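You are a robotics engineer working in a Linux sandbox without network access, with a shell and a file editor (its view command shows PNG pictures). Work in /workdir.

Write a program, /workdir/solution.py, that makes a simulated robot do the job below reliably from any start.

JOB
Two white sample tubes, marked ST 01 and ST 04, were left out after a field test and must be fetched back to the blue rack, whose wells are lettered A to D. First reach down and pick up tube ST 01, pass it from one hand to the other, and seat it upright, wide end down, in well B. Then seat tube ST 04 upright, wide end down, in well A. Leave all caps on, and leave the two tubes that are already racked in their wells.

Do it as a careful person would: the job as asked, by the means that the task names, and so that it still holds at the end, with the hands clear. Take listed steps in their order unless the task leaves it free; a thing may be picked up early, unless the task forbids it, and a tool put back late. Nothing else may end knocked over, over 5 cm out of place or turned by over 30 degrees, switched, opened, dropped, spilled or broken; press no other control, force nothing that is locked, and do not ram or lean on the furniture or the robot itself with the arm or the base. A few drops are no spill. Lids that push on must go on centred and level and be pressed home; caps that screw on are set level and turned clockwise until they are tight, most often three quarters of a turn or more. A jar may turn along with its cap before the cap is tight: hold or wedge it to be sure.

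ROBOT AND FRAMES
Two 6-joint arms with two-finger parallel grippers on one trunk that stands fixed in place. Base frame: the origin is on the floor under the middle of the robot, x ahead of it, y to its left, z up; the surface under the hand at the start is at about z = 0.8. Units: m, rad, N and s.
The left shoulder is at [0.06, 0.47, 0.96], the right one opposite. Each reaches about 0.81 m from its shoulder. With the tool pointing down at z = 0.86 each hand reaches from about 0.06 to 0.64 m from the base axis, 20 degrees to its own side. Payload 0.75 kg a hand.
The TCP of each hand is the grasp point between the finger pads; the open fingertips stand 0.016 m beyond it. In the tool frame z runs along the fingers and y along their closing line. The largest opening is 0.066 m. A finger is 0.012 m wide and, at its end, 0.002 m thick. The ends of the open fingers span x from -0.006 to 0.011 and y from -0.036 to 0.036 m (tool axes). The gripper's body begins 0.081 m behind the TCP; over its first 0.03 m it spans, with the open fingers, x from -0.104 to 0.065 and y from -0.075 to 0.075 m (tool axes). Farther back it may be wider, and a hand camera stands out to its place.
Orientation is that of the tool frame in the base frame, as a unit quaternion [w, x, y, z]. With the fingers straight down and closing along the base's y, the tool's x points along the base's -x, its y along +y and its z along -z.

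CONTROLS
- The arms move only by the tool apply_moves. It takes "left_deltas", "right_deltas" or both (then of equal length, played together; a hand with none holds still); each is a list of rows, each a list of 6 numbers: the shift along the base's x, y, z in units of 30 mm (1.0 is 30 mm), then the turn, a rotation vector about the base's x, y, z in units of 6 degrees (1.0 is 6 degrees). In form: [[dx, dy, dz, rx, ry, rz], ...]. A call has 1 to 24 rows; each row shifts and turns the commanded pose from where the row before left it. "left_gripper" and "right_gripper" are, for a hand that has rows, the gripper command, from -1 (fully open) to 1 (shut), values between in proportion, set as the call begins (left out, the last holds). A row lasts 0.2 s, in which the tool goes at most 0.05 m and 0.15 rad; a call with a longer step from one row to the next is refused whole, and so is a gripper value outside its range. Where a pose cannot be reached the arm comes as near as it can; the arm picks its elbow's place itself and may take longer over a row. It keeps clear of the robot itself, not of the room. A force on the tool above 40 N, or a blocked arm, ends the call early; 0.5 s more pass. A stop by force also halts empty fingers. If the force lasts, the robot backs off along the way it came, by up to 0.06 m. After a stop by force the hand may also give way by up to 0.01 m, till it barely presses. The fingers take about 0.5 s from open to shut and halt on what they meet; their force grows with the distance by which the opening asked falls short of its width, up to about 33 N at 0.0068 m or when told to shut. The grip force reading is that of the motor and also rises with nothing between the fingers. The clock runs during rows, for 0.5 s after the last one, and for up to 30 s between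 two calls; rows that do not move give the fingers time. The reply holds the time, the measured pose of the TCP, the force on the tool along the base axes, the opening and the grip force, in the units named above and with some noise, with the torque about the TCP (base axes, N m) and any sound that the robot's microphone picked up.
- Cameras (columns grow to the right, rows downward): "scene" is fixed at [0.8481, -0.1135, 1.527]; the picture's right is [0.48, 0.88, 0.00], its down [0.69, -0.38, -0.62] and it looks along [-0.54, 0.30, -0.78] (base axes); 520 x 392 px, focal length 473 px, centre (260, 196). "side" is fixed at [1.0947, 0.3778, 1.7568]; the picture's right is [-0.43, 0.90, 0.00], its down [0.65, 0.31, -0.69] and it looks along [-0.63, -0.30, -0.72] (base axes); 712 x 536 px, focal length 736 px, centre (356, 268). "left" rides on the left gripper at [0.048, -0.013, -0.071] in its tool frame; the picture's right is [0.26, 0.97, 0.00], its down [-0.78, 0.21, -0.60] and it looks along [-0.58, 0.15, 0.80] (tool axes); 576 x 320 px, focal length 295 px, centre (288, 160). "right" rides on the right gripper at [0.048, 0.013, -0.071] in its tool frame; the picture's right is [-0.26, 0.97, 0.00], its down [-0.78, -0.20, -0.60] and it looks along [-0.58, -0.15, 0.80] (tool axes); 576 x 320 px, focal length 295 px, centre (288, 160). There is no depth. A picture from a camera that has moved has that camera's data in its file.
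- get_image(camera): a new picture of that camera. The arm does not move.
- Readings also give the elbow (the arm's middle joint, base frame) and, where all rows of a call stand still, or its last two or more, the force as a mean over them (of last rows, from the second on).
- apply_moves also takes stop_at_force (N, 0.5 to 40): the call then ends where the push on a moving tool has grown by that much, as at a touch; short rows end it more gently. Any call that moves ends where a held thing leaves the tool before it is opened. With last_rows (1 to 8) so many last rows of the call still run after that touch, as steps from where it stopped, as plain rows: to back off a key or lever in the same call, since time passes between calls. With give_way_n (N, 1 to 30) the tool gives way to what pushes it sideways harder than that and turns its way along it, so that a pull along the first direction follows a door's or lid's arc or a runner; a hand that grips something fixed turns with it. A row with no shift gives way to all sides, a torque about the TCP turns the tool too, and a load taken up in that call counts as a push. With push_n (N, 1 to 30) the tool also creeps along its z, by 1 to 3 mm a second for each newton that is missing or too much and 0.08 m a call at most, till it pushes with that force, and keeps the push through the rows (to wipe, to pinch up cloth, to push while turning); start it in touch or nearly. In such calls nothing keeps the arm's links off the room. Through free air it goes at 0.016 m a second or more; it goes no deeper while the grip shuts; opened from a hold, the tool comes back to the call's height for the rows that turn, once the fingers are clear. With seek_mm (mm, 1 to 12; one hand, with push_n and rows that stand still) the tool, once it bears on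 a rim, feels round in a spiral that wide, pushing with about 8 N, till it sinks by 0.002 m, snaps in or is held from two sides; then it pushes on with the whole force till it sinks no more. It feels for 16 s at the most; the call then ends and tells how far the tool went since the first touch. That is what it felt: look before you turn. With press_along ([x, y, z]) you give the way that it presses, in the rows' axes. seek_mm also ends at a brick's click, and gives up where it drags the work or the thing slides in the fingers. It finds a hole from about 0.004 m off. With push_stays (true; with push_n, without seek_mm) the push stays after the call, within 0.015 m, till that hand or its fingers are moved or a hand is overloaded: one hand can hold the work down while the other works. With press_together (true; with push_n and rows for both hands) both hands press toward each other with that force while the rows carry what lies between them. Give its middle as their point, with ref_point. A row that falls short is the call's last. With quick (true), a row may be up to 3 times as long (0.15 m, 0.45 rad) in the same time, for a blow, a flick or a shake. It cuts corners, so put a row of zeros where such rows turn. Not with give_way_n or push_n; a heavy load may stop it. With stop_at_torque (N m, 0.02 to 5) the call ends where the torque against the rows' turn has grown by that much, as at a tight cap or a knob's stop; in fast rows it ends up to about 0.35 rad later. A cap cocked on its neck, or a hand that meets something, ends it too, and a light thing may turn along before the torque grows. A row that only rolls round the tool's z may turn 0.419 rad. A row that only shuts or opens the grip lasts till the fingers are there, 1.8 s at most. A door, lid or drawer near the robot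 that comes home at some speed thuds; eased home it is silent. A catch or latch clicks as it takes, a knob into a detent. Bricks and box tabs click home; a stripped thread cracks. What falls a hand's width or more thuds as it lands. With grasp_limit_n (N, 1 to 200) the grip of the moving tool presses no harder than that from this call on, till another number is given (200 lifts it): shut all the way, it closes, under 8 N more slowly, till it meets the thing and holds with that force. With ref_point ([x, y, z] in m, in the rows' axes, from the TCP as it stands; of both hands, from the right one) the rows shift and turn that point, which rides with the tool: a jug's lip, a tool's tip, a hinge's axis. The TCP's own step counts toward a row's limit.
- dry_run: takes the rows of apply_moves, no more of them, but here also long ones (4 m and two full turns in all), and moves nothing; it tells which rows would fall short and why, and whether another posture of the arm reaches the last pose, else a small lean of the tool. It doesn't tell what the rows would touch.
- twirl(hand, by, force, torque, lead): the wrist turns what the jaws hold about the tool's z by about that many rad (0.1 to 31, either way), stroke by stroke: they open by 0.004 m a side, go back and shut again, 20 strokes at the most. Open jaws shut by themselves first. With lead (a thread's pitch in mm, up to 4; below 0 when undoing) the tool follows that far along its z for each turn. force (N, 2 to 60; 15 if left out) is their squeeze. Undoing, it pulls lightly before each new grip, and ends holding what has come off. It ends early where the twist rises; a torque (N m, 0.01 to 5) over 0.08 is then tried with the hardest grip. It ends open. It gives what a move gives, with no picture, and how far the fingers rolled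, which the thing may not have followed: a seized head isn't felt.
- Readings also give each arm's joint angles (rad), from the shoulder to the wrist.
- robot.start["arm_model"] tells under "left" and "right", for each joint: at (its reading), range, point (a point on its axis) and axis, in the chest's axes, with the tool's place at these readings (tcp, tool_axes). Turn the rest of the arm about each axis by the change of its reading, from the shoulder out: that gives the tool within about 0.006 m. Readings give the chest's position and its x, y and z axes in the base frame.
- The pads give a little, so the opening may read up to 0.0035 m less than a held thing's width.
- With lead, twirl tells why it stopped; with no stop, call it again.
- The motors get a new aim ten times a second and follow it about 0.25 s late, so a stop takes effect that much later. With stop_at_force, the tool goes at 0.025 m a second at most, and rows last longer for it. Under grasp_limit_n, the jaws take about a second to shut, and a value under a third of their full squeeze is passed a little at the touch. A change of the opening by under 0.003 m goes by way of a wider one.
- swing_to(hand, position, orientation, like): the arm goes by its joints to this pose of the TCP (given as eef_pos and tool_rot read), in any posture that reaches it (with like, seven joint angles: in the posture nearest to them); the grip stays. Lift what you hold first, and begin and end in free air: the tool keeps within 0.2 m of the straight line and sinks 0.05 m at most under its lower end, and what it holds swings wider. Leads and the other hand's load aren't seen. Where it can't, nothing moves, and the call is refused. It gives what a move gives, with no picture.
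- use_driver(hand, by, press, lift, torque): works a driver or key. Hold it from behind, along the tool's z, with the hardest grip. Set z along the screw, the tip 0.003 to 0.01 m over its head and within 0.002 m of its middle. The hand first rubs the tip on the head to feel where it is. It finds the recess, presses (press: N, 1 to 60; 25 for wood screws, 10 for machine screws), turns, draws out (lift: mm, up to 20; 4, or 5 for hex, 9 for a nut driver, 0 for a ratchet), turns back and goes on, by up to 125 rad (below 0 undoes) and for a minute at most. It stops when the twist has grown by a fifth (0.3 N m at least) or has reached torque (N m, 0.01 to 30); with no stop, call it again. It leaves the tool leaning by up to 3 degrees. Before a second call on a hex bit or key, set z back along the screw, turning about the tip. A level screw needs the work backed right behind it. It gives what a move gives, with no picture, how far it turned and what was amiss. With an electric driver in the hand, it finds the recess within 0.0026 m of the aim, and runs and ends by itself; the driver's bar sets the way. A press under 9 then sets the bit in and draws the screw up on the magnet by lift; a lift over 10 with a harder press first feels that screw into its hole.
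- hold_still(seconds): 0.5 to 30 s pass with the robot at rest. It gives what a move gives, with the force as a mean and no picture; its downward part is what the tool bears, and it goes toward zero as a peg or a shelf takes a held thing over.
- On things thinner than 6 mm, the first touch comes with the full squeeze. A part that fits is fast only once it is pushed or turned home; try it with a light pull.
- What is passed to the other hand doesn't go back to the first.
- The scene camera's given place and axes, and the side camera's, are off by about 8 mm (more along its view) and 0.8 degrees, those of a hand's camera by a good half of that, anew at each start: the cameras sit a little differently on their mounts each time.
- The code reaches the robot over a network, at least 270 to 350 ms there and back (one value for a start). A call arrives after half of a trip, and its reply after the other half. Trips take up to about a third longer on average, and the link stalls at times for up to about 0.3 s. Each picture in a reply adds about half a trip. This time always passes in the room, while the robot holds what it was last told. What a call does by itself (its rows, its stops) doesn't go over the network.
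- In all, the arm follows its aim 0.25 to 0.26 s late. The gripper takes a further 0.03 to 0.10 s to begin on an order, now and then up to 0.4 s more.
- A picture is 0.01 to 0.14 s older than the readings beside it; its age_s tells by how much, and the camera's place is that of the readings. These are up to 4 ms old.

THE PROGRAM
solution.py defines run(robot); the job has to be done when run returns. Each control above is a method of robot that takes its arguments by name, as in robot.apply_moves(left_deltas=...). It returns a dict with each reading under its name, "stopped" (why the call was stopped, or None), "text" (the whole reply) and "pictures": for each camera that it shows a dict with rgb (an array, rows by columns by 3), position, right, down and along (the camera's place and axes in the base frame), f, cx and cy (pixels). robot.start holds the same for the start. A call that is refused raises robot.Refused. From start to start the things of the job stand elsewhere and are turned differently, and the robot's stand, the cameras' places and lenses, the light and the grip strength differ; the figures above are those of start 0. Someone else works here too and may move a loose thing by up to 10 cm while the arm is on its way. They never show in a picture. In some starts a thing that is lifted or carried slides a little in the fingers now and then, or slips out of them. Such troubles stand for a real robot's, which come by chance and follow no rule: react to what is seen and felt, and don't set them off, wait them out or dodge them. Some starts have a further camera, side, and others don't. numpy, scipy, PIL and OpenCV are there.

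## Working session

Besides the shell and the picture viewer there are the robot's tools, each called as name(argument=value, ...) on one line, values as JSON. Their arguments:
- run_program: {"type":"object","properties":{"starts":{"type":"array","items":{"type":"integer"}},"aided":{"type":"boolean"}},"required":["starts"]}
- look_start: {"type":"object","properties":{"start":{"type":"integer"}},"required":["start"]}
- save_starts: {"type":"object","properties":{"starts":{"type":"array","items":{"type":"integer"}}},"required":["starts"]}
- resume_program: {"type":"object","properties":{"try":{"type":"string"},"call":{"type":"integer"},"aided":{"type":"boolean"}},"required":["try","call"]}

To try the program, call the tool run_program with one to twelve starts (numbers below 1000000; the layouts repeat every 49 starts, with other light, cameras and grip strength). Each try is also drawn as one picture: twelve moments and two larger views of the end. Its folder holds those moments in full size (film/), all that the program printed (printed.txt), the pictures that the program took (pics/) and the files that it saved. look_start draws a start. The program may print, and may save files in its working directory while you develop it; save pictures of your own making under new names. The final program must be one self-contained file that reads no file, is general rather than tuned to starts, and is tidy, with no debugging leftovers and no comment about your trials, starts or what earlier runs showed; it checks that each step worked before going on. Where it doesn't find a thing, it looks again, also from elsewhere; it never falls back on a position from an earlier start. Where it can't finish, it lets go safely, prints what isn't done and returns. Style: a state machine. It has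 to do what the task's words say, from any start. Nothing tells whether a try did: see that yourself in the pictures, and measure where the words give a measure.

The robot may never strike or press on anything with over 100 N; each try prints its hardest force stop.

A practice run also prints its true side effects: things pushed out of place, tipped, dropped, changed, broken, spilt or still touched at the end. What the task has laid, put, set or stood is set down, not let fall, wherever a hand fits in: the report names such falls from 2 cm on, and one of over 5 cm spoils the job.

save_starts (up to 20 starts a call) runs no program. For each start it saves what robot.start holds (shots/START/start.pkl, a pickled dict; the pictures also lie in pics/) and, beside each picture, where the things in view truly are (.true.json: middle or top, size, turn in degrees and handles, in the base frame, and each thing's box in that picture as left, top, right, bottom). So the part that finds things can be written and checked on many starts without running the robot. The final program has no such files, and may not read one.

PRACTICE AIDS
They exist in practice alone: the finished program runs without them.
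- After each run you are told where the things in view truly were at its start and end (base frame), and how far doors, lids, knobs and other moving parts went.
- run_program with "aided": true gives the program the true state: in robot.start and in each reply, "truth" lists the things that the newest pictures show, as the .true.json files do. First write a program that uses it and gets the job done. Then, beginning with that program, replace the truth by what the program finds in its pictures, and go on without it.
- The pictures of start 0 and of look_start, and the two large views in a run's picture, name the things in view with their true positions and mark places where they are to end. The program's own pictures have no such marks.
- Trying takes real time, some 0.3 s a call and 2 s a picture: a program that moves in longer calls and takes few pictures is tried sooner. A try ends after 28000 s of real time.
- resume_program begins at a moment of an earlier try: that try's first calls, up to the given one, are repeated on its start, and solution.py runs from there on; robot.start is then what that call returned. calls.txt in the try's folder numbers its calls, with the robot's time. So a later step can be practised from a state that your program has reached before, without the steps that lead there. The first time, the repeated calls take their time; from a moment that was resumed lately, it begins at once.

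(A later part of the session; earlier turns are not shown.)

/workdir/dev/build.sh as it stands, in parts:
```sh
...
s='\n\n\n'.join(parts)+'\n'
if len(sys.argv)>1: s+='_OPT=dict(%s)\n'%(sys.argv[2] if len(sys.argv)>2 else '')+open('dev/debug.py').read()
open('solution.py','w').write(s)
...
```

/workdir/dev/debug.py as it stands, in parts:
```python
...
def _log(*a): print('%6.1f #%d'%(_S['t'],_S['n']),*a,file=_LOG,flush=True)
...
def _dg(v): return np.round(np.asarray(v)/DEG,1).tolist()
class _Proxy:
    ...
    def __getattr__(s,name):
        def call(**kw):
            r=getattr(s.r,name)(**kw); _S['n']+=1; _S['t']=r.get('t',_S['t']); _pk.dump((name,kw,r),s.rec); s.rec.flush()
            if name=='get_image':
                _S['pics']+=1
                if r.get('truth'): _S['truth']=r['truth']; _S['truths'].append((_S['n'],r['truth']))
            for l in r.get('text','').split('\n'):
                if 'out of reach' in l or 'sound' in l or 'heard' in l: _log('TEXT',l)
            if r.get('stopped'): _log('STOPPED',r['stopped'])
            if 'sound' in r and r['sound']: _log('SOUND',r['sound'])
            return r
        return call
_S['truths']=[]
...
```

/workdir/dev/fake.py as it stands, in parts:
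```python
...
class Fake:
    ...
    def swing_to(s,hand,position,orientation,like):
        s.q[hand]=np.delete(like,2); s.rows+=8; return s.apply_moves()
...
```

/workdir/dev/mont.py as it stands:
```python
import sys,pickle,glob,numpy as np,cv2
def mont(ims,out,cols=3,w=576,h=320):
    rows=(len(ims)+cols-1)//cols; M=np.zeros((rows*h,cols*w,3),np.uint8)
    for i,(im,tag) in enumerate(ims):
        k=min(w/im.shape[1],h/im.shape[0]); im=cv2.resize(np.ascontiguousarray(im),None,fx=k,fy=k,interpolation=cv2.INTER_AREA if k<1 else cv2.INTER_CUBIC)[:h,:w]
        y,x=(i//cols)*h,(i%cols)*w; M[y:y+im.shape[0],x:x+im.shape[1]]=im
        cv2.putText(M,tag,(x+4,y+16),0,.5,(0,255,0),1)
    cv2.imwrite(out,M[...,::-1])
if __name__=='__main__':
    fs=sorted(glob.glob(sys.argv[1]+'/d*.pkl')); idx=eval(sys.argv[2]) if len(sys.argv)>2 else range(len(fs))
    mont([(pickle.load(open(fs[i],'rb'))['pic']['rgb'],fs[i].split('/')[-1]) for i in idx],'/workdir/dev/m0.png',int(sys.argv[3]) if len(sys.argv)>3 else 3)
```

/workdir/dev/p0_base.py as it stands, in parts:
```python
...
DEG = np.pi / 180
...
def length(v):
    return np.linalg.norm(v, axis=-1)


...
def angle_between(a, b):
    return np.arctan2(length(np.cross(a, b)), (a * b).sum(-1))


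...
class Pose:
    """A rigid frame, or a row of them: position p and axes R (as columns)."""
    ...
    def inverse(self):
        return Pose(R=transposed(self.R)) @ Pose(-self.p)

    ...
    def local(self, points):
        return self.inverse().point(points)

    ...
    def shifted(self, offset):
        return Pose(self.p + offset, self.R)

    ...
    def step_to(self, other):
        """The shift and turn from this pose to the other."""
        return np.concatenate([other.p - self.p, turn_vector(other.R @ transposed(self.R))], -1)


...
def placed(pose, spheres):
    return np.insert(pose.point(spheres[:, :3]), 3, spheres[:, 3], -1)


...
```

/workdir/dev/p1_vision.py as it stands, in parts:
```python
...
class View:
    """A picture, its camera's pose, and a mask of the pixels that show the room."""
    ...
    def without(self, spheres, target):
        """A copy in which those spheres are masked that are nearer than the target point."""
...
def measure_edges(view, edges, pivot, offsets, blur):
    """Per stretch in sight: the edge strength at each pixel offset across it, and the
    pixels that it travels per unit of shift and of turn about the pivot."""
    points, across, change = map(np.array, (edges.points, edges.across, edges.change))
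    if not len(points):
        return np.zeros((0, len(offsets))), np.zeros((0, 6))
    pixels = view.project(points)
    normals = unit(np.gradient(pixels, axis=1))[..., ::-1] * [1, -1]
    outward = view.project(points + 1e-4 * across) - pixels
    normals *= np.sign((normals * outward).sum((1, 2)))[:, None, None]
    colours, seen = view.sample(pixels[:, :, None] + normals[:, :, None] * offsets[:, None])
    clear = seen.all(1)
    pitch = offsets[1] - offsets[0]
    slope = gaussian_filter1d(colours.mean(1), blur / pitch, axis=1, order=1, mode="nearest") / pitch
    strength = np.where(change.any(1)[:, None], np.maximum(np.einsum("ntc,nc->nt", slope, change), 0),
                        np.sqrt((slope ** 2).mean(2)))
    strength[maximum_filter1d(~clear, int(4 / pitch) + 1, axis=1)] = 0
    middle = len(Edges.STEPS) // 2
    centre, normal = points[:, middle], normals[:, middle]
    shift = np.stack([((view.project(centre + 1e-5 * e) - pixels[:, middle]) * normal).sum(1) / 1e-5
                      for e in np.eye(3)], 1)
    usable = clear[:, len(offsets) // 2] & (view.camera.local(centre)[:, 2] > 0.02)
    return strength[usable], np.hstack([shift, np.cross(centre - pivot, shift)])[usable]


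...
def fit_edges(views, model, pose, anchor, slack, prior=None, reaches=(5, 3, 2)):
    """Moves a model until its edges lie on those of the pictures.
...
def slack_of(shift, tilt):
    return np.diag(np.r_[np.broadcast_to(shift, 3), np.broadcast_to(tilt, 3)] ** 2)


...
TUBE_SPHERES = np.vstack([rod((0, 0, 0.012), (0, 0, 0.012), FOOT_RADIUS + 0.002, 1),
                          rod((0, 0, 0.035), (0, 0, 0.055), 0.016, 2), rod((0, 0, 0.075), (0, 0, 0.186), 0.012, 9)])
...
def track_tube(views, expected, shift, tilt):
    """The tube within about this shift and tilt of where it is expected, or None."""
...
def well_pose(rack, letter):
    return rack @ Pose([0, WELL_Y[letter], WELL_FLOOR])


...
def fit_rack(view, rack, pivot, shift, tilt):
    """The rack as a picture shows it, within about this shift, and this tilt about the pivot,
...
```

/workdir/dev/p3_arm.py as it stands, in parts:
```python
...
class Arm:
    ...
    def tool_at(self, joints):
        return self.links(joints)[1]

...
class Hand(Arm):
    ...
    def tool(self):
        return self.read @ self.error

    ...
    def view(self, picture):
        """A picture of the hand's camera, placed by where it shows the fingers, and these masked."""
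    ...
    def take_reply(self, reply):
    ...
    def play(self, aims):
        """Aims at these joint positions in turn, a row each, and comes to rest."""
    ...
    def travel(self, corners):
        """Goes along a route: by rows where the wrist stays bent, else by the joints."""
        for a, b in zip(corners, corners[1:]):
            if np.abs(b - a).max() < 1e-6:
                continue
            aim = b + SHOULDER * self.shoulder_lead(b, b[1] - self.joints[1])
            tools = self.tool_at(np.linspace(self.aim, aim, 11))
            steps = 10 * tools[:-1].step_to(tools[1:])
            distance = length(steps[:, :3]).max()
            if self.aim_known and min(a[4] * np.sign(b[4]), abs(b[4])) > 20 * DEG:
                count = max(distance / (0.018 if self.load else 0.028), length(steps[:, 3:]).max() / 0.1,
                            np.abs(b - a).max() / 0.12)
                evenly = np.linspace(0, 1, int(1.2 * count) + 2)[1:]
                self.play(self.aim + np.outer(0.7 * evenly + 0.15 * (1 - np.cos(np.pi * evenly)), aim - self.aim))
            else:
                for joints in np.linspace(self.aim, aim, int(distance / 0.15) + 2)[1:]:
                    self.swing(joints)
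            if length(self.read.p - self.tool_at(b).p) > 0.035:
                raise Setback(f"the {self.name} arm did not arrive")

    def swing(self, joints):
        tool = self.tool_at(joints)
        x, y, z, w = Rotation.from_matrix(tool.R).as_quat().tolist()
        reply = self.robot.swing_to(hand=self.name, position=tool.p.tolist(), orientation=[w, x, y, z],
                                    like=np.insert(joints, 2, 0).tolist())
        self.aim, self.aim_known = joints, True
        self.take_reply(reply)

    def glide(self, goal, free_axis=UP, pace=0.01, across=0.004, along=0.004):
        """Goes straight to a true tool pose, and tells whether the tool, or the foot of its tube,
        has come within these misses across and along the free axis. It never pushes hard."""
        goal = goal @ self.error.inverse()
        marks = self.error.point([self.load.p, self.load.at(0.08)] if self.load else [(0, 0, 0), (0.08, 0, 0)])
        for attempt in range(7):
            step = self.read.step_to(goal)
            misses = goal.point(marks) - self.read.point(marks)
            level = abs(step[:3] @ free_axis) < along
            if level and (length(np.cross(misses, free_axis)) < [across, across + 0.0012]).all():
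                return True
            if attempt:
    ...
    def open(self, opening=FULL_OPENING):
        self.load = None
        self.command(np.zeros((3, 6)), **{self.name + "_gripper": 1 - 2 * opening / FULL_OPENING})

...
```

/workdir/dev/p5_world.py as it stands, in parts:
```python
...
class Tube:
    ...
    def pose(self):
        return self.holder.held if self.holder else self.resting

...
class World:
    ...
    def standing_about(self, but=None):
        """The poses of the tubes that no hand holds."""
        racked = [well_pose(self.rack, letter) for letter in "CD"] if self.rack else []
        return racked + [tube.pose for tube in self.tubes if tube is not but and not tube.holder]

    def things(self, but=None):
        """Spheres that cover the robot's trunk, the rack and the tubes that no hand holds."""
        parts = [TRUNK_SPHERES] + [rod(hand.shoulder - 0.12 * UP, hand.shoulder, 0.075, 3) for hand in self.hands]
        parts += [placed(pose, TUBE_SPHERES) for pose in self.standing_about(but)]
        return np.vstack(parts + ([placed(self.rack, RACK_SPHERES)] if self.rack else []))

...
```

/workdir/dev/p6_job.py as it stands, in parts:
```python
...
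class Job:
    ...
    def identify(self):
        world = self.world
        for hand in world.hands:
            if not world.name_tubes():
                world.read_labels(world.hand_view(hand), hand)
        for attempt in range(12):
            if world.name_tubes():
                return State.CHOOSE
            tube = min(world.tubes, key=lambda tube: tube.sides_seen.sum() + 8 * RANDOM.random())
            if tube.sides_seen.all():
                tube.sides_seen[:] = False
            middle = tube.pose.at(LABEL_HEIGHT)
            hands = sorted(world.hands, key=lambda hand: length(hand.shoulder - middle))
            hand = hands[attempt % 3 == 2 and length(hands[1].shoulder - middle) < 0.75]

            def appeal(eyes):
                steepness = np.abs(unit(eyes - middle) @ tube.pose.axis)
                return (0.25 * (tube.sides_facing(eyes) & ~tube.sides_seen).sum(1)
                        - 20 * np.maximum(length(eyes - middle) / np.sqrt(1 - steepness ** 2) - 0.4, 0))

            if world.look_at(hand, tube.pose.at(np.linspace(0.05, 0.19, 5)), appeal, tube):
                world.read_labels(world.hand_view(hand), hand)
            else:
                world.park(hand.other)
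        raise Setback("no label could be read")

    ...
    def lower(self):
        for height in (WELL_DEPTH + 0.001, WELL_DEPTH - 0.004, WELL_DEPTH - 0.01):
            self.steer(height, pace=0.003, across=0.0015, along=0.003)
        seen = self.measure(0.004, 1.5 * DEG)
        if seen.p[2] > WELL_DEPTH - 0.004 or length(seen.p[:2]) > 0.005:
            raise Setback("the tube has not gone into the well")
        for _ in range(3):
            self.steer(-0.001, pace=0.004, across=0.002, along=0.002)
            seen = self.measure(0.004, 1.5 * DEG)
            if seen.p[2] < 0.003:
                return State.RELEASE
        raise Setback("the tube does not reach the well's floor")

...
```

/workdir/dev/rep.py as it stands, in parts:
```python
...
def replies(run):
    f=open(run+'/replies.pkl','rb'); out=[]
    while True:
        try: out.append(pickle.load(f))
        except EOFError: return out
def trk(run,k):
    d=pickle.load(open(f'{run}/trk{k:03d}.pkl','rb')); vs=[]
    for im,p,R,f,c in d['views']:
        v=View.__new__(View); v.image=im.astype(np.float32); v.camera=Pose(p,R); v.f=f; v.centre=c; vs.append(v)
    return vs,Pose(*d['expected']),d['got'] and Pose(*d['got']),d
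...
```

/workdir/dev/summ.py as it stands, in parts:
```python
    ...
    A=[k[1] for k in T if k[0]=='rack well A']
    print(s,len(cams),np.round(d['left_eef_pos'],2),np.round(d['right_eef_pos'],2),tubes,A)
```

```bash
cd /workdir; for s in 3 5 6; do echo "--- $s"; grep -E "SETBACK|measure|STOP|TEXT|SOUND|slide|grip|False|END" runs/008_start$s/log.txt | cut -c1-170; done
```

```text
--- 3
  50.5 #32   slide 11 0.000500000000000056
  50.5 #32   grip left h 100.2 off [3.6, -0.3] pitch 22.3 roll -0.1 0.015
  58.7 #37   slide 12 0.000500000000000056
  58.7 #37   grip left h 99.7 off [3.6, -0.3] pitch 22.3 roll -0.1 0.0151
  84.0 #53   slide 16 5.551115123125783e-17
  84.0 #53   grip right h 154.3 off [3.6, 0.7] pitch 8.0 roll -0.3 0.0134
  95.9 #60   measure foot [17.3, 21.2, 53.7] c [16.2, 22.7, 53.7] tilt [-0.7, 0.9] TRUE c [17.0, 22.0, 53.0] tilt 1 ft [0.861, 1.052]
  99.7 #63   measure foot [2.1, -0.8, 53.0] c [1.3, 0.1, 53.0] tilt [-0.5, 0.5] TRUE c [2.0, -1.0, 54.0] tilt 0 ft [0.862, 1.052]
 103.5 #66   measure foot [1.3, -1.2, 35.6] c [0.5, -0.1, 35.6] tilt [-0.5, 0.6] TRUE c [1.0, -1.0, 36.0] tilt 0 ft [0.844, 1.034]
 111.4 #72   measure foot [-0.4, 0.6, 39.5] c [-0.4, -0.0, 39.4] tilt [0.1, -0.4] TRUE c [0.0, -1.0, 40.0] tilt 1 ft [0.847, 1.038]
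 118.9 #77   measure foot [0.8, -0.6, 17.8] c [0.8, -0.4, 17.8] tilt [-0.0, 0.2] TRUE c [1.0, -1.0, 18.0] tilt 0 ft [0.826, 1.016]
 123.2 #81   measure foot [0.8, -1.5, 2.2] c [1.5, -1.0, 2.2] tilt [0.4, 0.3] TRUE c [1.0, -1.0, -0.0] tilt 0 ft [0.808, 0.998]
 132.4 #86   measure foot [0.8, -1.8, -0.2] c [0.1, -1.0, -0.2] tilt [-0.4, 0.5] TRUE c [1.0, -2.0, -0.0] tilt 0 ft [0.808, 0.998]
 175.5 #107   slide 30 None
 175.5 #107   grip left h 125.7 off [4.4, 0.6] pitch 36.2 roll 0.2 0.0165
 185.3 #113   measure foot [-3.5, 23.0, 67.1] c [-1.2, 20.7, 67.0] tilt [1.4, -1.4] TRUE c [-3.0, 21.0, 66.0] tilt 1 ft [0.873, 1.064]
 190.9 #117   measure foot [1.0, -1.9, 51.6] c [0.9, -1.0, 51.6] tilt [-0.1, 0.5] TRUE c [0.0, -1.0, 51.0] tilt 1 ft [0.859, 1.05]
 195.9 #121   measure foot [0.3, -0.2, 38.7] c [-0.6, -0.4, 38.7] tilt [-0.5, -0.1] TRUE c [-1.0, 0.0, 37.0] tilt 1 ft [0.845, 1.036]
 209.6 #130   measure foot [0.3, 0.4, 18.7] c [-1.3, 0.6, 18.7] tilt [-1.0, 0.1] TRUE c [-1.0, 0.0, 17.0] tilt 1 ft [0.824, 1.015]
 222.7 #137   glided left False lead [-0.3, 0.5, 1.1, -1.6, 0.6, 1.4] miss [0.6, 0.3, -2.6] [0.2, 0.2, 0.2]
 222.7 #139   measure foot [-1.2, -0.9, 2.2] c [-1.5, -0.9, 2.2] tilt [-0.2, 0.0] TRUE c [-1.0, -1.0, -0.0] tilt 0 ft [0.808, 0.998]
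 231.4 #144   measure foot [-1.3, -1.0, 2.5] c [-1.3, -1.0, 2.5] tilt [-0.0, -0.0] TRUE c [-1.0, -1.0, -0.0] tilt 0 ft [0.808, 0.998]
 242.1 #148 END real 489 cpu 33 pics 46
--- 5
  48.6 #32   slide 12 0.0010000000000000564
  48.6 #32   grip left h 100.6 off [5.5, -0.1] pitch 21.8 roll -0.3 0.0144
  60.6 #38   slide 13 5.551115123125783e-17
  60.6 #38   grip left h 100.6 off [5.5, -0.1] pitch 21.8 roll -0.3 0.0142
  86.3 #54   slide 17 -0.0009999999999999454
  86.3 #54   grip right h 159.7 off [2.4, -1.8] pitch 8.7 roll -0.3 0.0135
 108.0 #69   measure foot [4.1, 10.9, 56.9] c [18.5, 13.0, 55.8] tilt [8.7, 1.3] TRUE c [19.0, 13.0, 56.0] tilt 9 ft [0.862, 1.056]
 112.9 #73   measure foot [-1.6, -2.4, 47.7] c [0.2, -3.0, 47.7] tilt [1.1, -0.4] TRUE c [1.0, -3.0, 48.0] tilt 2 ft [0.855, 1.047]
 120.3 #79   measure foot [-0.4, 0.2, 35.3] c [0.1, 1.0, 35.3] tilt [0.3, 0.4] TRUE c [1.0, 1.0, 36.0] tilt 1 ft [0.843, 1.034]
 136.3 #89   measure foot [0.3, -1.1, 17.8] c [0.3, -0.6, 17.8] tilt [0.0, 0.3] TRUE c [1.0, 0.0, 18.0] tilt 0 ft [0.825, 1.016]
 146.5 #96   measure foot [0.7, 0.4, -0.1] c [-0.2, -0.7, -0.1] tilt [-0.5, -0.7] TRUE c [1.0, -1.0, -0.0] tilt 0 ft [0.808, 0.999]
 155.2 #101   measure foot [1.3, -1.9, 0.6] c [0.3, -0.6, 0.6] tilt [-0.6, 0.8] TRUE c [1.0, 0.0, -0.0] tilt 0 ft [0.808, 0.998]
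 203.2 #125   slide 30 -0.0009999999999999454
 203.2 #125   grip left h 129.3 off [4.1, 1.2] pitch 21.9 roll 0.1 0.014
 212.8 #131   measure foot [-7.2, 11.4, 76.3] c [-4.4, 10.7, 76.2] tilt [1.7, -0.5] TRUE c [-6.0, 14.0, 71.0] tilt 1 ft [0.879, 1.07]
 218.4 #136   measure foot [3.6, 10.2, 43.6] c [2.2, 10.2, 43.6] tilt [-0.9, -0.0] TRUE c [3.0, 11.0, 44.0] tilt 1 ft [0.852, 1.042]
 224.4 #141   measure foot [-0.9, -3.0, 39.0] c [-0.5, -3.1, 39.0] tilt [0.2, -0.0] TRUE c [0.0, -3.0, 38.0] tilt 1 ft [0.846, 1.037]
 236.0 #150   measure foot [1.2, 2.1, 35.9] c [0.8, 1.9, 35.9] tilt [-0.2, -0.1] TRUE c [1.0, 2.0, 36.0] tilt 0 ft [0.844, 1.034]
 243.1 #156   measure foot [-0.3, 1.2, 34.2] c [0.0, 0.4, 34.2] tilt [0.2, -0.5] TRUE c [1.0, 0.0, 34.0] tilt 1 ft [0.841, 1.032]
 258.8 #164   glided left False lead [-0.1, -3.5, -0.6, 0.3, -0.4, -0.4] miss [-0.2, -0.4, 2.8] [-0.3, 0.1, -0.3]
 269.8 #171   glided left False lead [-0.1, -3.2, -0.9, -3.6, -0.4, 3.5] miss [0.2, 1.1, -1.2] [0.2, -0.1, -0.3]
 269.8 #174   measure foot [0.7, -1.6, 22.6] c [0.7, -0.6, 22.6] tilt [0.0, 0.6] TRUE c [2.0, 0.0, 22.0] tilt 1 ft [0.83, 1.02]
 284.0 #181   glided left False lead [0.1, 0.6, 0.4, -1.9, 0.6, 2.0] miss [-0.8, -0.3, -3.1] [0.0, 0.2, -0.1]
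 284.0 #184   measure foot [-1.0, 1.2, 1.6] c [-0.9, 0.8, 1.6] tilt [0.1, -0.2] TRUE c [-1.0, 1.0, -0.0] tilt 0 ft [0.808, 0.999]
 288.8 #185 TEXT left hand out of reach, approached as far as the arm can: row 1 (row 1: the arm can't take that pose from this posture; short by 0.0 m and 0.052 rad)
 299.9 #194   measure foot [-0.7, 1.2, 1.4] c [-0.8, 1.1, 1.4] tilt [-0.1, -0.0] TRUE c [-1.0, 1.0, -0.0] tilt 0 ft [0.808, 0.998]
 312.7 #199 END real 644 cpu 37 pics 60
--- 6
  45.6 #29   slide 14 5.551115123125783e-17
  45.6 #29   grip left h 103.8 off [4.9, -0.7] pitch 22.0 roll 0.1 0.0143
  56.9 #33   slide 15 0.000500000000000056
  56.9 #33   grip left h 103.3 off [4.9, -0.7] pitch 22.0 roll 0.1 0.0139
  83.8 #50   slide 19 5.551115123125783e-17
  83.8 #50   grip right h 158.8 off [5.1, 0.0] pitch 7.9 roll 0.3 0.013
 107.3 #59   measure foot [-11.3, -17.4, 71.8] c [-8.5, -11.5, 71.6] tilt [1.7, 3.6] TRUE c [-8.0, -12.0, 71.0] tilt 4 ft [0.878, 1.071]
 112.6 #63   measure foot [0.1, 1.8, 57.2] c [0.5, 1.1, 57.2] tilt [0.2, -0.4] TRUE c [0.0, 1.0, 57.0] tilt 0 ft [0.865, 1.055]
 121.9 #70   measure foot [0.0, -1.0, 40.4] c [-0.2, -0.2, 40.4] tilt [-0.1, 0.4] TRUE c [-1.0, 0.0, 38.0] tilt 0 ft [0.846, 1.036]
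 130.8 #76   measure foot [0.6, -1.0, 17.3] c [-0.4, -0.6, 17.3] tilt [-0.6, 0.2] TRUE c [0.0, -1.0, 17.0] tilt 0 ft [0.825, 1.015]
 134.8 #79   measure foot [-1.1, -0.5, -0.1] c [-1.0, -0.4, -0.1] tilt [0.1, 0.1] TRUE c [-1.0, -1.0, -0.0] tilt 0 ft [0.808, 0.999]
 144.5 #85   measure foot [-0.8, -0.6, -0.3] c [-1.2, -0.2, -0.3] tilt [-0.2, 0.3] TRUE c [-1.0, 0.0, -0.0] tilt 0 ft [0.808, 0.998]
 188.6 #111   slide 32 0.000500000000000056
 188.6 #111   grip left h 125.9 off [4.4, -2.2] pitch 22.0 roll -0.1 0.0139
 200.9 #117   measure foot [1.1, 19.9, 64.3] c [5.3, 14.1, 64.1] tilt [2.5, -3.5] TRUE c [3.0, 16.0, 60.0] tilt 3 ft [0.867, 1.059]
 205.9 #121   measure foot [-4.4, -2.1, 47.2] c [-3.4, -1.3, 47.2] tilt [0.6, 0.5] TRUE c [-5.0, 0.0, 45.0] tilt 1 ft [0.853, 1.044]
 218.2 #128   glided left False lead [0.2, -3.3, -0.8, 0.8, -0.1, -0.2] miss [-0.1, -0.7, -0.8] [-0.2, 0.0, 0.0]
 218.2 #130   measure foot [-0.6, 1.1, 38.0] c [-1.2, 1.3, 38.0] tilt [-0.3, 0.1] TRUE c [-2.0, 2.0, 37.0] tilt 1 ft [0.845, 1.036]
 237.1 #144   measure foot [-2.2, 1.3, 19.7] c [-1.6, 1.4, 19.7] tilt [0.4, 0.1] TRUE c [-1.0, 1.0, 19.0] tilt 0 ft [0.827, 1.017]
 242.3 #147   measure foot [-0.6, 0.6, 2.1] c [0.3, 0.0, 2.1] tilt [0.5, -0.4] TRUE c [0.0, 1.0, -0.0] tilt 0 ft [0.808, 0.999]
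 250.6 #152   measure foot [-0.1, 0.8, 1.9] c [0.2, -0.0, 1.8] tilt [0.1, -0.5] TRUE c [0.0, 0.0, -0.0] tilt 0 ft [0.808, 0.998]
 263.8 #155 END real 517 cpu 32 pics 47
```

```bash
cd /workdir; grep -n -A8 "#116 == HOVER" runs/008_start2/log.txt | cut -c1-200; sed -n 110,122p runs/008_start2/calls.txt | cut -c1-260; cat dev/rep.py; cat dev/lib.py; cat dev/fake.py; cat dev/p2_label.py
```

```text
148: 210.6 #116 == HOVER left ST 04
149- 210.6 #116   route left 4 cpu 0.3 q [32.6, 39.4, 66.5, 83.6, 46.9, -94.5] p [ 0.531 -0.003  1.018]
150- 212.9 #117 == RECOVER left ST 04
151- 215.6 #118   glided left True lead [0.0, -2.4, -0.9, -2.3, -0.1, 2.4] miss [-1.0, -2.4, -0.4] [-0.3, -0.1, -0.0]
152- 217.1 #119 == SURVEY left ST 04
153- 217.1 #121   tie None (52, 73, [-0.6, 0.9, -0.3])
154- 217.1 #121   tie None None
155- 217.1 #121   stock True [ 0.534 -0.131  0.8  ] [('ST 01', [0.534, -0.098, 0.808], [0.0, 0.0, 1.0]), ('ST 04', [0.467, 0.062, 0.959], [0.01, -0.02, 1.0])] []
156- 217.1 #121 == IDENTIFY left ST 04
110 200.6 s get_image
111 203.3 s apply_moves
112 203.7 s get_image
113 206.6 s apply_moves
114 209.1 s apply_moves
115 210.6 s apply_moves
116 211.0 s get_image
117 212.9 s swing_to
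118 215.6 s apply_moves
119 217.1 s apply_moves
120 217.5 s get_image
121 218.1 s get_image
122 224.8 s swing_to
from lib import *
def replies(run):
    f=open(run+'/replies.pkl','rb'); out=[]
    while True:
        try: out.append(pickle.load(f))
        except EOFError: return out
def trk(run,k):
    d=pickle.load(open(f'{run}/trk{k:03d}.pkl','rb')); vs=[]
    for im,p,R,f,c in d['views']:
        v=View.__new__(View); v.image=im.astype(np.float32); v.camera=Pose(p,R); v.f=f; v.centre=c; vs.append(v)
    return vs,Pose(*d['expected']),d['got'] and Pose(*d['got']),d
if __name__=='__main__':
    run=sys.argv[1]; ims=[]
    for k in eval(sys.argv[2]):
        vs,e,g,d=trk(run,k)
        for v in vs: ims.append((draw(v,[tube_edges(g or e,v)],2,int(sys.argv[4]) if len(sys.argv)>4 else None),f'{k} {"got" if g else "EXP"}'))
    c=int(sys.argv[3]) if len(sys.argv)>3 else 3
    mont(ims,'/workdir/dev/m0.png',c,1500//c,int(1500//c*(.56 if len(sys.argv)<5 else 1.2)))
import glob,pickle,json,os,sys,time
sys.path.insert(0,'/workdir/dev')
for _f in sorted(glob.glob('/workdir/dev/p[0-9]_*.py')): exec(compile(open(_f).read(),_f,'exec'))
from mont import mont
def q2R(q): return Rotation.from_quat([q[1],q[2],q[3],q[0]]).as_matrix()
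def start(s): return pickle.load(open(f'/workdir/shots/{s}/start.pkl','rb'))
def truth(s):
    T={}
    for f in glob.glob(f'/workdir/shots/{s}/pics/*.true.json'):
        for t in json.load(open(f))['things']: T[(t['name'],tuple(t.get('centre',t.get('top'))))]=t
    A=[np.array(k[1]) for k in T if k[0]=='rack well A'][0]
    loose=sorted([(np.array(k[1])-[0,0,.095],t['yaw']) for k,t in T.items() if k[0]=='sample tube' and k[1][2]<.9],key=lambda a:-a[0][0])
    return Pose(A-[0,.099,.008]),loose
def draw(view,edgesets,k=2,box=None):
    im=cv2.resize(view.image[...,:3]*(.6+.4*view.image[...,3:]),None,fx=k,fy=k,interpolation=cv2.INTER_CUBIC).clip(0,255).astype(np.uint8).copy(); allp=[]
    for e in edgesets:
        for p in e.points:
            uv=(view.project(p)+.5)*k-.5
            if np.abs(uv).max()<5000: cv2.polylines(im,[(uv*16).astype(np.int32)],False,(0,255,0),1,cv2.LINE_AA,4); allp.append(uv)
    if box and allp:
        a=np.vstack(allp); lo=np.maximum(a.min(0)-box*k,0).astype(int); hi=(a.max(0)+box*k).astype(int)
        c=im[lo[1]:hi[1],lo[0]:hi[0]]
        if c.size: im=c
    return im
def hand_view(pic,r,h,cal=None):
    """returns view with camera corrected by finger calibration"""
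    v=View(pic); tool=Pose(r[h+'_eef_pos'],q2R(r[h+'_tool_rot']))
    if cal is None:
        f=fit_fingers(v,tool,r[h+'_width']); cal=f.pose.inverse()@v.camera; v.ffit=f
    v.camera=tool@cal; v.cal=cal; v.tool=tool
    for s in(-1,1): v.hide(tool.point(finger_corners(s,r[h+'_width'])),3)
    return v
# kinematic stand-in: no pictures, perfect perception; checks planning
from lib import *
import traceback
class Fake:
    class Refused(Exception): pass
    def __init__(s,n):
        s.start=start(n); s.arm={h:Arm(h,s.start) for h in('left','right')}; s.q={h:np.delete(s.start[h+'_joint angles'],2) for h in s.arm}; s.w={h:.066 for h in s.arm}; s.rows=0; s.maxdq=0
    def swing_to(s,hand,position,orientation,like):
        s.q[hand]=np.delete(like,2); s.rows+=8; return s.apply_moves()
    def apply_moves(s,**kw):
        r={'stopped':None,'text':''}
        for h,a in s.arm.items():
            if h+'_gripper' in kw: s.w[h]=max(.018,(1-kw[h+'_gripper'])*.033)
            t=a.tool_at(s.q[h])
            for row in kw.get(h+'_deltas',[]):
                st=np.array(row)*np.repeat([.03,6*DEG],3); assert length(st[:3])<.05 and length(st[3:])<.15,st
                t=t.nudged(st,t.p); q=a.solve(Pose(t.p[None],t.R),s.q[h])[0]; s.rows+=1
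                if not np.isfinite(q).all(): q=a.refine(s.q[h],t,UP)
                s.maxdq=max(s.maxdq,np.abs(q-s.q[h]).max()); s.q[h]=q
            t=a.tool_at(s.q[h]); x,y,z,w=Rotation.from_matrix(t.R).as_quat()
            r.update({h+'_eef_pos':t.p,h+'_tool_rot':[w,x,y,z],h+'_joint angles':np.insert(s.q[h],2,0),h+'_width':s.w[h]})
        return r
def trial(n,move=None,verbose=False):
    Hand.shoulder_lead=lambda *a:0
    f=Fake(n); j=Job(f); w=j.world; rack,loose=truth(n); w.rack=rack
    w.tubes=[Tube(Pose(p)) for p,_ in loose]
    if move is not None: w.tubes[move[0]].resting=w.tubes[move[0]].resting.shifted(move[1])
    for t,nm in zip(w.tubes,ORDERS): t.name=nm
    out=[]
    j.survey=lambda: State.CHOOSE; j.expect_in_place=lambda *a:None
    w.sight_with=lambda *a:(1,1); w.check_grip=lambda h:None; w.measure_at_well=lambda h,t,*a:t.pose
    g=j.grasp
    def grasp():
        r=g(); h=j.hand; s=squared(h.load.inverse()); out.append('%s h%.0f p%.0f q3 %.0f q4 %.0f c%.0f z%.2f'%(h.name[0],s.p[2]*1000,np.arcsin(-s.R[2,2])/DEG,*(h.joints[3:5]/DEG),1000*h.clearance(h.joints[None],w.obstacles(h,j.tube),.066,False)[0],h.tool.p[2])); return r
    j.grasp=grasp; rl=j.release
    def release():
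        h=j.hand; o=h.other; e=(o.tool@o.mount).p-j.well_of(j.tube).p
        out.append('S q3 %.0f q4 %.0f c%.0f st%.2f obs az%.0f el%.0f d%.2f'%(*(h.joints[3:5]/DEG),1000*h.clearance(h.joints[None],w.things(),.04,False)[0],h.stretch(h.tool),np.arctan2(e[1],e[0])/DEG,np.arcsin(unit(e)[2])/DEG,length(e))); return rl()
    j.release=release
    T=time.time(); j.run(); print(n,'%.0fs rows %d dq %.2f'%(time.time()-T,f.rows,f.maxdq),' | '.join(out),flush=True)
if __name__=='__main__':
    for n in eval(sys.argv[1]): trial(n)

# ----------------------------------------------------------------------- labels
# Pen strokes of a label in mm: along the tube from its foot, and round it.

LABEL_STROKES = [
    [(113.0, -3.2), (111.3, -4.5), (108.2, -4.5), (106.1, -2.9), (106.8, -1.0), (111.8, 0.8), (113.0, 2.7),
     (111.3, 4.5), (107.6, 4.5), (105.6, 2.9)],
    [(114.9, -4.4), (122.5, -4.4)], [(118.7, -4.4), (118.7, 4.5)],
    [(131.5, -4.6), (133.4, -3.6), (134.2, 0), (133.4, 3.6), (131.5, 4.6), (129.5, 3.6), (128.7, 0),
     (129.5, -3.6), (131.5, -4.6)]]
DIGIT_STROKES = {
    "ST 01": [[(137.4, -3.0), (140.0, -4.5), (140.1, 4.4)], [(137.3, 4.4), (142.8, 4.4)]],
    "ST 04": [[(141.3, 4.5), (141.3, -4.5), (136.5, 2.4), (143.2, 2.4)]]}
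LABEL_ALONG, LABEL_ROUND = np.arange(98, 150, 0.5), np.arange(-11, 11.1, 0.5)
LABEL_HEIGHT = 0.124


def draw_label(strokes, blur):
    """A label's ink on the unrolled shaft, blurred by so many mm round and along it."""
    canvas = np.zeros((len(LABEL_ROUND) * 12, len(LABEL_ALONG) * 4), np.float32)
    corner = [LABEL_ALONG[0] - 0.19, 3 * LABEL_ROUND[0] - 0.69]
    cv2.polylines(canvas, [((np.array(s) - corner) * 8).round().astype(np.int32) for s in strokes], False, 1, 9)
    return gaussian_filter(cv2.resize(canvas, None, fx=0.25, fy=0.25, interpolation=cv2.INTER_AREA), 2 * blur)


def levelled(image):
    return image - gaussian_filter1d(image, 16, axis=-1, mode="reflect")


def read_label(view, pose):
    """The name on a tube and how sure that is (1 is beyond doubt); (None, 0) if no label faces
    the camera; None if the picture is too poor to tell."""
    toward, side = facing(pose.at(LABEL_HEIGHT), pose.axis, view.camera.p)
    angles = LABEL_ROUND[:, None, None] / 1000 / SHAFT_RADIUS
    pixels = view.project(pose.at(LABEL_ALONG / 1000)
                          + SHAFT_RADIUS * (np.cos(angles) * toward + np.sin(angles) * side))
    colours, seen = view.sample(pixels)
    footprint = np.array([0.5 / np.median(length(np.diff(pixels, axis=k))) for k in (0, 1)])
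    if seen.mean() < 0.97 or footprint.max() > 2.6:
        return None
    ink = levelled(-np.log(colours.mean(-1) + 20))
    labels = levelled(np.array([draw_label(LABEL_STROKES + strokes, 0.2 + 0.5 * footprint)
                                for strokes in DIGIT_STROKES.values()]))
    rows, best, leaning = len(LABEL_ROUND), 0, 0
    for down, along in itertools.product(range(-19, 20), range(-6, 7)):
        weight = np.cos(angles[:, 0]) * (np.abs(LABEL_ROUND - down / 2) < 6)[:, None]
        first, second = (weight * np.roll(labels[:, rows - down:2 * rows - down], along, 2)).reshape(2, -1)
        shown = (weight * ink).ravel()
        match = max(shown @ unit(first), shown @ unit(second)) / (length(shown) + 1e-9)
        if match > best:
            shared, telling = np.linalg.lstsq(np.column_stack([first + second, second - first]), shown, None)[0]
            best, leaning = match, telling / shared
    sureness = ramp(best - 0.76, 0.12) * ramp(abs(leaning) - 0.35, 0.4)
    if not sureness:
        return None if best > 0.6 or footprint.max() > 2 else (None, 0)
    return list(DIGIT_STROKES)[int(leaning > 0)], sureness
```

```bash
cd /workdir; cat > dev/t1.py <<'E'
from rep import *
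R=replies('/workdir/runs/008_start2'); print(len(R))
for i in (115,117):
    n,kw,r=R[i]; print(i,n,{k:np.round(v,3).tolist() if k!='hand' else v for k,v in kw.items() if 'deltas' not in k}); print(np.round(np.array(r['left_joint angles'])/DEG,1), r['left_eef_pos']); print(r['text'][:600])
ims=[]
for i in (142,145,146,121):
    n,kw,r=R[i]; ims.append((list(r['pictures'].values())[0]['rgb'],str(i)))
mont(ims,'/workdir/dev/m0.png',2,750,560)
E
cd dev; python t1.py
```

```text
365
115 apply_moves {}
[ 46.3  17.4   0.  111.9   3.1 -23.6   0.5] [0.4576, 0.0602, 0.9847]
t: 210.6
left_eef_pos: [0.4576, 0.0602, 0.9847]
left_tool_rot: [0.551, 0.285, 0.744, -0.246]
left_ft_force: [-1.4, 0.6, -11.5]
left_torque: [-0.04, -0.03, 0.04]
left_width: 0.0138
left_grip_force: 33.1
left_joint angles: [0.808, 0.304, 0.0, 1.953, 0.054, -0.412, 0.009]
left_elbow: [0.1601, 0.363, 1.2283]
right_eef_pos: [0.3578, -0.391, 1.1311]
right_tool_rot: [0.258, -0.123, 0.958, 0.034]
right_ft_force: [3.2, 0.7, 1.2]
right_torque: [-0.01, -0.04, -0.02]
right_width: 0.0656
right_grip_force: 0.0
right_joint angles: [0.262, -0.487, 0.0, 1.887, -0.002, 1.216, 0.005]
right_elbow: [-0.026, -0.493
117 swing_to {'hand': 'left', 'position': [0.46, 0.065, 1.086], 'orientation': [0.567, 0.281, 0.732, -0.253], 'like': [0.794, 0.131, 0.0, 1.845, 0.047, -0.175, 0.008]}
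[ 4.560e+01  1.020e+01  0.000e+00  1.066e+02  3.300e+00 -1.020e+01
 -1.000e-01] [0.4604, 0.0633, 1.0526]
t: 212.9
left_eef_pos: [0.4604, 0.0633, 1.0526]
left_tool_rot: [0.546, 0.287, 0.748, -0.244]
left_ft_force: [-1.5, 0.4, -11.6]
left_torque: [-0.23, -0.21, 0.02]
left_width: 0.0138
left_grip_force: 33.7
left_joint angles: [0.796, 0.178, 0.0, 1.861, 0.058, -0.178, -0.002]
left_elbow: [0.1361, 0.3896, 1.2446]
right_eef_pos: [0.3577, -0.391, 1.1312]
right_tool_rot: [0.258, -0.123, 0.958, 0.034]
right_ft_force: [2.1, 1.4, -0.1]
right_torque: [-0.01, -0.03, -0.07]
right_width: 0.0656
right_grip_force: 0.0
right_joint angles: [0.262, -0.487, 0.0, 1.887, -0.002, 1.216, 0.005]
right_elbow: [-0.026, -0.
```

View /workdir/dev/m0.png

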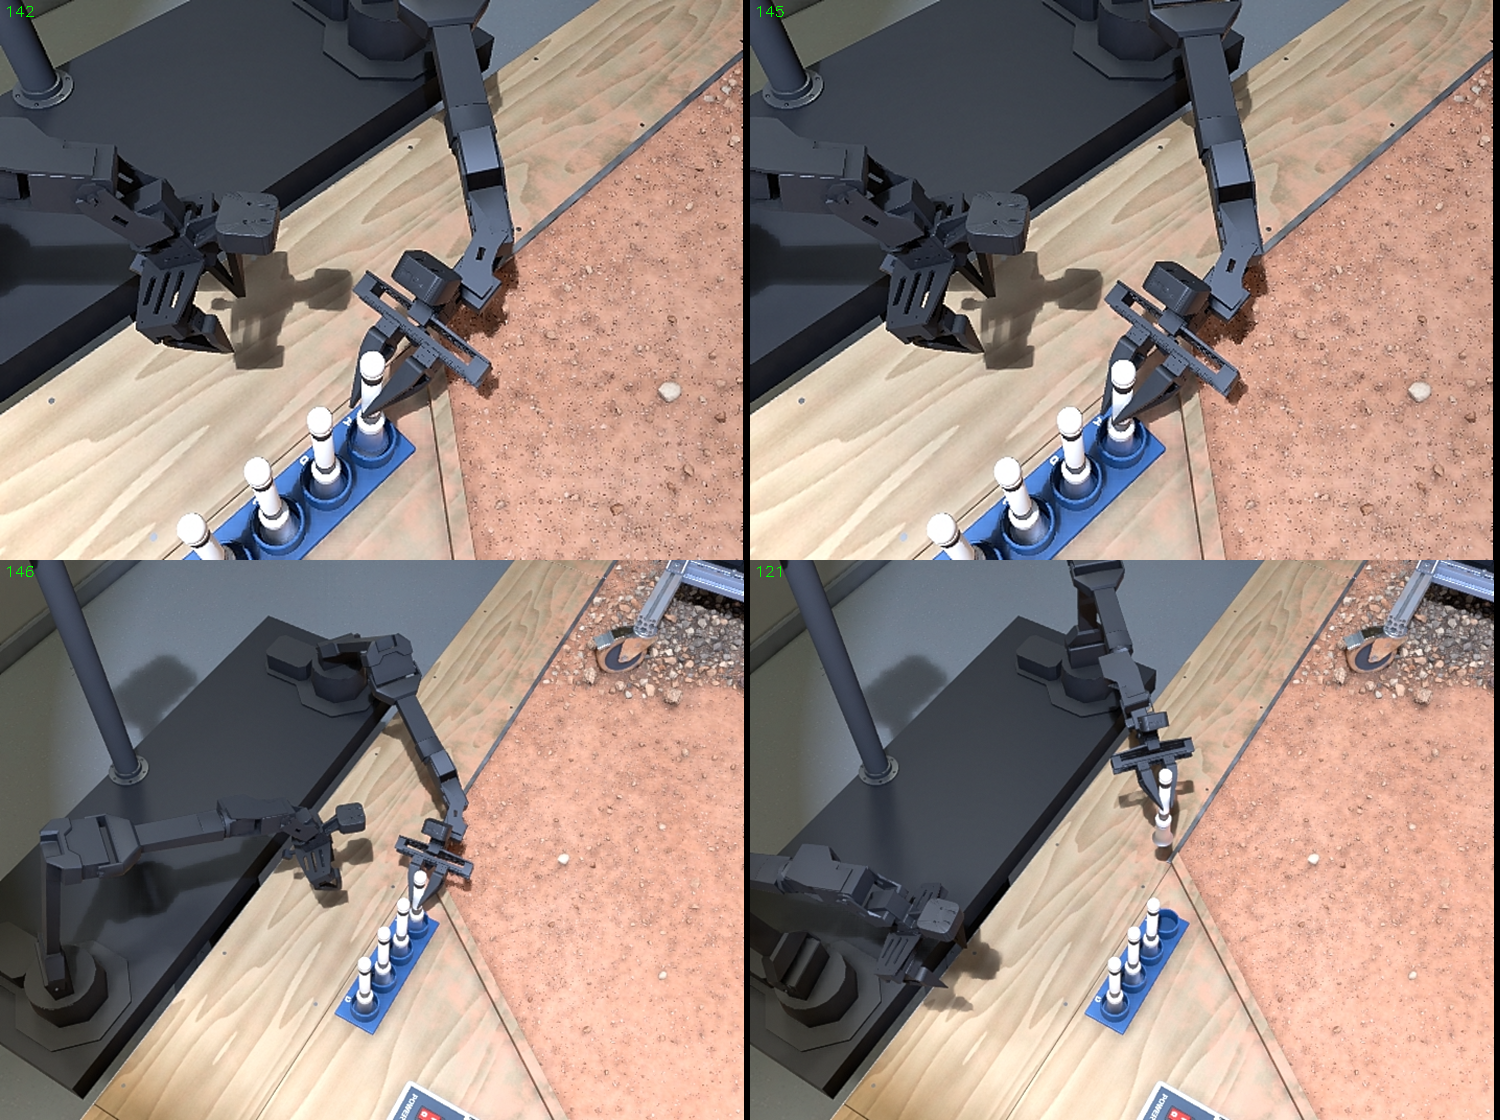

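```bash
cd /workdir; cat > dev/t1.py <<'E'
from rep import *
R=replies('/workdir/runs/008_start2')
rack=Pose([.534,-.131,.8])
def allmask(v,letters):
    sp=np.vstack([placed(well_pose(rack,l),TUBE_SPHERES) for l in letters]); return v.without(sp,np.array([9,9,9.]))
import inspect
src=inspect.getsource(fit_rack) if 0 else None
for i,ls in ((142,'ABCD'),(145,'ABCD'),(146,'ABCD'),(121,'BCD'),(181,'ABCD'),(182,'ABCD')):
    n,kw,r=R[i]; nm=kw['camera']; v0=View(R[0]['pictures'][nm]); f0=fit_rack(allmask(v0,'CD'),rack,v0.camera.p,.012,.5*DEG)
    v=View(r['pictures'][nm]); v.camera=rack@f0.pose.inverse()@v0.camera
    out=[]
    for m in (allmask(v,'CD'),allmask(v,ls)):
        f=fit_edges([m],rack_edges,rack,rack.local(v.camera.p),slack_of(.002,.1*DEG),rack,(5,4,3,2)); out.append((f.found,f.in_sight,np.round(1000*(f.pose.p-rack.p),1).tolist()))
    for d in ([.01,0,0],[0,.015,0],[0,.066,0],[0,-.066,0],[.03,.03,0]):
        f=fit_edges([m],rack_edges,rack.shifted(d),rack.local(v.camera.p),slack_of(.002,.1*DEG),rack.shifted(d),(5,4,3,2)); out.append((f.found,f.in_sight))
    print(i,nm,out)
# single-view accuracy at the well
for run in (1,2,3,5,6):
    run=f'/workdir/runs/008_start{run}'; E=[]
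    for f in sorted(glob.glob(run+'/trk*.pkl')):
        vs,e,g,d=trk(run,int(f[-7:-4]))
        if len(vs)>1 and g and len(E)<14:
            o=track_tube(vs[:1],e,d['shift'],d['tilt'])
            E.append(None if not o else (round(1000*length((o.pose.p-g.p)[:2]),1),round(angle_between(o.pose.axis,g.axis)/DEG,1)))
    print(run[-6:],[tuple(map(float,e)) if e else e for e in E])
E
cd dev; python t1.py
```

```text
142 scene [(63, 92, [-0.2, -0.1, -0.4]), (30, 60, [-0.2, -0.1, -0.2]), (16, 64), (23, 52), (28, 90), (19, 45), (12, 71)]
145 scene [(62, 92, [-0.3, -0.0, -0.8]), (30, 60, [-0.2, -0.1, -0.2]), (15, 64), (24, 51), (30, 88), (19, 45), (13, 68)]
146 side [(50, 90, [-0.1, -0.2, 0.3]), (23, 55, [-0.1, 0.0, -0.0]), (21, 55), (20, 55), (11, 57), (16, 80), (20, 80)]
121 side [(55, 91, [-0.1, -0.2, 0.2]), (35, 67, [0.0, 0.1, 0.5]), (35, 67), (35, 67), (22, 78), (18, 79), (27, 100)]
181 scene [(63, 92, [-0.5, -0.0, -1.0]), (30, 59, [-0.5, -0.0, -0.5]), (14, 64), (23, 51), (28, 88), (19, 44), (16, 68)]
182 side [(48, 91, [-0.4, -0.0, -0.5]), (25, 55, [-0.1, 0.3, 0.3]), (23, 55), (23, 55), (15, 57), (17, 79), (19, 84)]
start1 [(0.5, 0.7), (0.4, 0.8), (2.8, 0.9), (2.2, 1.1), (1.8, 0.7), (2.6, 1.2), (7.5, 1.3), (0.8, 1.6), (0.8, 0.6), (1.2, 0.1), (0.3, 0.2), (0.7, 0.3), (0.8, 1.2)]
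start2 [None, (0.5, 0.2), None, None, (2.3, 1.0), (2.0, 1.2), (1.3, 0.9), None, (3.8, 0.6), (3.4, 1.7), (1.5, 0.2), (5.9, 2.6), (0.2, 1.3), (2.2, 0.9)]
start3 [None, (0.8, 0.4), (1.2, 0.8), (1.4, 0.3), (2.9, 1.0), (3.1, 0.7), (2.3, 0.8), (0.8, 0.1), (0.5, 0.4), (0.5, 0.9), (0.4, 0.2), (0.7, 0.2), (0.7, 0.6)]
start5 [(2.6, 0.8), (0.7, 0.4), (3.0, 1.2), (0.7, 0.1), (2.9, 1.0), (1.2, 0.6), (3.1, 1.5), (6.3, 0.1), (3.0, 0.2), (0.9, 0.4), (0.1, 0.1), (1.3, 0.1), (1.1, 0.3), (0.6, 0.5)]
start6 [(5.5, 3.6), (1.8, 0.8), (1.3, 0.7), (2.4, 0.6), (2.9, 0.8), (3.1, 1.5), (1.1, 1.1), (0.1, 0.8), (0.2, 0.5), (1.0, 0.1), (1.2, 0.6), (0.7, 0.7)]
```

```bash
cd /workdir; python - <<'E'
import re
def sub(f,a,b,c=1):
    s=open(f).read(); assert a in s,(f,a); open(f,'w').write(s.replace(a,b,c))
sub('dev/p1_vision.py',"""    strength[maximum_filter1d(~clear, int(4 / pitch) + 1, axis=1)] = 0
""","""    blind = maximum_filter1d(~clear, int(4 / pitch) + 1, axis=1)
    strength[blind] = 0
""")
sub('dev/p1_vision.py',"usable = clear[:, len(offsets) // 2] &","usable = ~blind[:, len(offsets) // 2] &")
sub('dev/p5_world.py',"parts += [placed(pose, TUBE_SPHERES) for pose in self.standing_about(but)]\n        return view.without","parts += [placed(pose, TUBE_SPHERES[1:]) for pose in self.standing_about(but)]\n        return view.without")
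sub('dev/p6_job.py',"hands[attempt % 3 == 2 and length(hands[1].shoulder - middle) < 0.75]","hands[int(attempt % 3 == 2 and length(hands[1].shoulder - middle) < 0.75)]")
sub('dev/p3_arm.py',"""        reply = self.robot.swing_to(hand=self.name, position=tool.p.tolist(), orientation=[w, x, y, z],
                                    like=np.insert(joints, 2, 0).tolist())
        self.aim, self.aim_known = joints, True
        self.take_reply(reply)
""","""        try:
            reply = self.robot.swing_to(hand=self.name, position=tool.p.tolist(), orientation=[w, x, y, z],
                                        like=np.insert(joints, 2, 0).tolist())
        except self.robot.Refused:
            return self.step_by_rows(joints)
        self.aim, self.aim_known = joints, True
        self.take_reply(reply)

    def step_by_rows(self, aim):
        tools = self.tool_at(np.linspace(self.aim, aim, 11))
        steps = 10 * tools[:-1].step_to(tools[1:])
        count = max(length(steps[:, :3]).max() / (0.018 if self.load else 0.028), length(steps[:, 3:]).max() / 0.1,
                    np.abs(aim - self.aim).max() / 0.12)
        evenly = np.linspace(0, 1, int(1.2 * count) + 2)[1:]
        self.play(self.aim + np.outer(0.7 * evenly + 0.15 * (1 - np.cos(np.pi * evenly)), aim - self.aim))
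""")
s=open('dev/p3_arm.py').read()
a=s.index("            tools = self.tool_at(np.linspace(self.aim, aim, 11))\n            steps"); b=s.index("            if length(self.read.p - self.tool_at(b).p) > 0.035")
s=s[:a]+"""            if self.aim_known and min(a[4] * np.sign(b[4]), abs(b[4])) > 20 * DEG:
                self.step_by_rows(aim)
            else:
                distance = length(np.diff(self.tool_at(np.linspace(self.aim, aim, 11)).p, axis=0)).sum()
                for joints in np.linspace(self.aim, aim, int(distance / 0.15) + 2)[1:]:
                    self.swing(joints)
"""+s[b:]
open('dev/p3_arm.py','w').write(s)
sub('dev/p6_job.py',"if seen.p[2] < 0.003:","if seen.p[2] < 0.005:")
sub('dev/debug.py',"            r=getattr(s.r,name)(**kw); _S","""            try: r=getattr(s.r,name)(**kw)
            except s.r.Refused as e: _log('REFUSED',name,e,_dg(kw.get('like',0))); raise
            _S""")
sub('dev/debug.py',"if r.get('truth'): _S['truth']=r['truth']; _S['truths'].append((_S['n'],r['truth']))","""if r.get('truth'):
                    _S['truth']=r['truth']
                    if kw['camera'] in ('scene','side'):
                        now=[(t['centre'],t.get('tilt')) for t in r['truth'] if t['name'] in('sample tube','blue tube rack')]
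                        new=[x for x in now if all(length(np.subtract(x[0],y))>.004 for y in _S['truths'])]
                        _S['truths']+=[x[0] for x in new]
                        if new: _log('  truth new',new)""")
E
dev/build.sh dev; cd dev; python t1.py | head -6; timeout 500 python fake.py 'range(3)'
```

```text
1711 solution.py
142 scene [(63, 82, [-0.2, -0.1, -0.4]), (30, 39, [-0.2, -0.1, -0.2]), (15, 53), (22, 47), (27, 68), (19, 28), (14, 62)]
145 scene [(62, 82, [-0.3, -0.0, -0.8]), (30, 38, [-0.2, -0.1, -0.2]), (15, 53), (24, 47), (30, 68), (18, 28), (16, 62)]
146 side [(50, 79, [-0.1, -0.0, -0.0]), (23, 38, [-0.0, 0.2, -0.1]), (21, 38), (21, 38), (12, 41), (18, 63), (20, 80)]
121 side [(54, 79, [-0.1, -0.2, 0.1]), (35, 51, [0.1, 0.2, 0.7]), (34, 51), (34, 51), (23, 68), (18, 67), (29, 95)]
181 scene [(63, 82, [-0.5, -0.0, -1.0]), (29, 38, [-0.5, -0.0, -0.5]), (14, 54), (23, 46), (27, 68), (18, 30), (15, 61)]
182 side [(48, 79, [-0.4, 0.0, -0.7]), (24, 38, [-0.1, 0.1, 0.3]), (22, 38), (21, 37), (17, 40), (18, 67), (18, 79)]
Both tubes are seated in their wells.
0 7s rows 522 dq 0.10 l h102 p22 q3 -0 q4 -33 c73 z0.90 | r h154 p22 q3 77 q4 62 c13 z1.01 | S q3 -74 q4 66 c23 st0.54 obs az94 el31 d0.35 | l h127 p22 q3 -0 q4 -25 c98 z0.93 | S q3 36 q4 -9 c25 st0.50 obs az-140 el41 d0.31
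Both tubes are seated in their wells.
1 8s rows 567 dq 0.10 l h102 p22 q3 -0 q4 -22 c73 z0.90 | r h154 p22 q3 74 q4 74 c13 z1.00 | S q3 -74 q4 66 c23 st0.54 obs az96 el41 d0.39 | l h126 p36 q3 0 q4 -7 c111 z0.93 | S q3 1 q4 16 c27 st0.53 obs az-134 el41 d0.32
Both tubes are seated in their wells.
2 6s rows 536 dq 0.11 l h102 p22 q3 -15 q4 -26 c40 z0.90 | r h154 p22 q3 73 q4 68 c13 z1.03 | S q3 -74 q4 66 c23 st0.54 obs az89 el40 d0.38 | l h127 p22 q3 -0 q4 -22 c98 z0.93 | S q3 35 q4 -9 c25 st0.50 obs az-139 el40 d0.33
```

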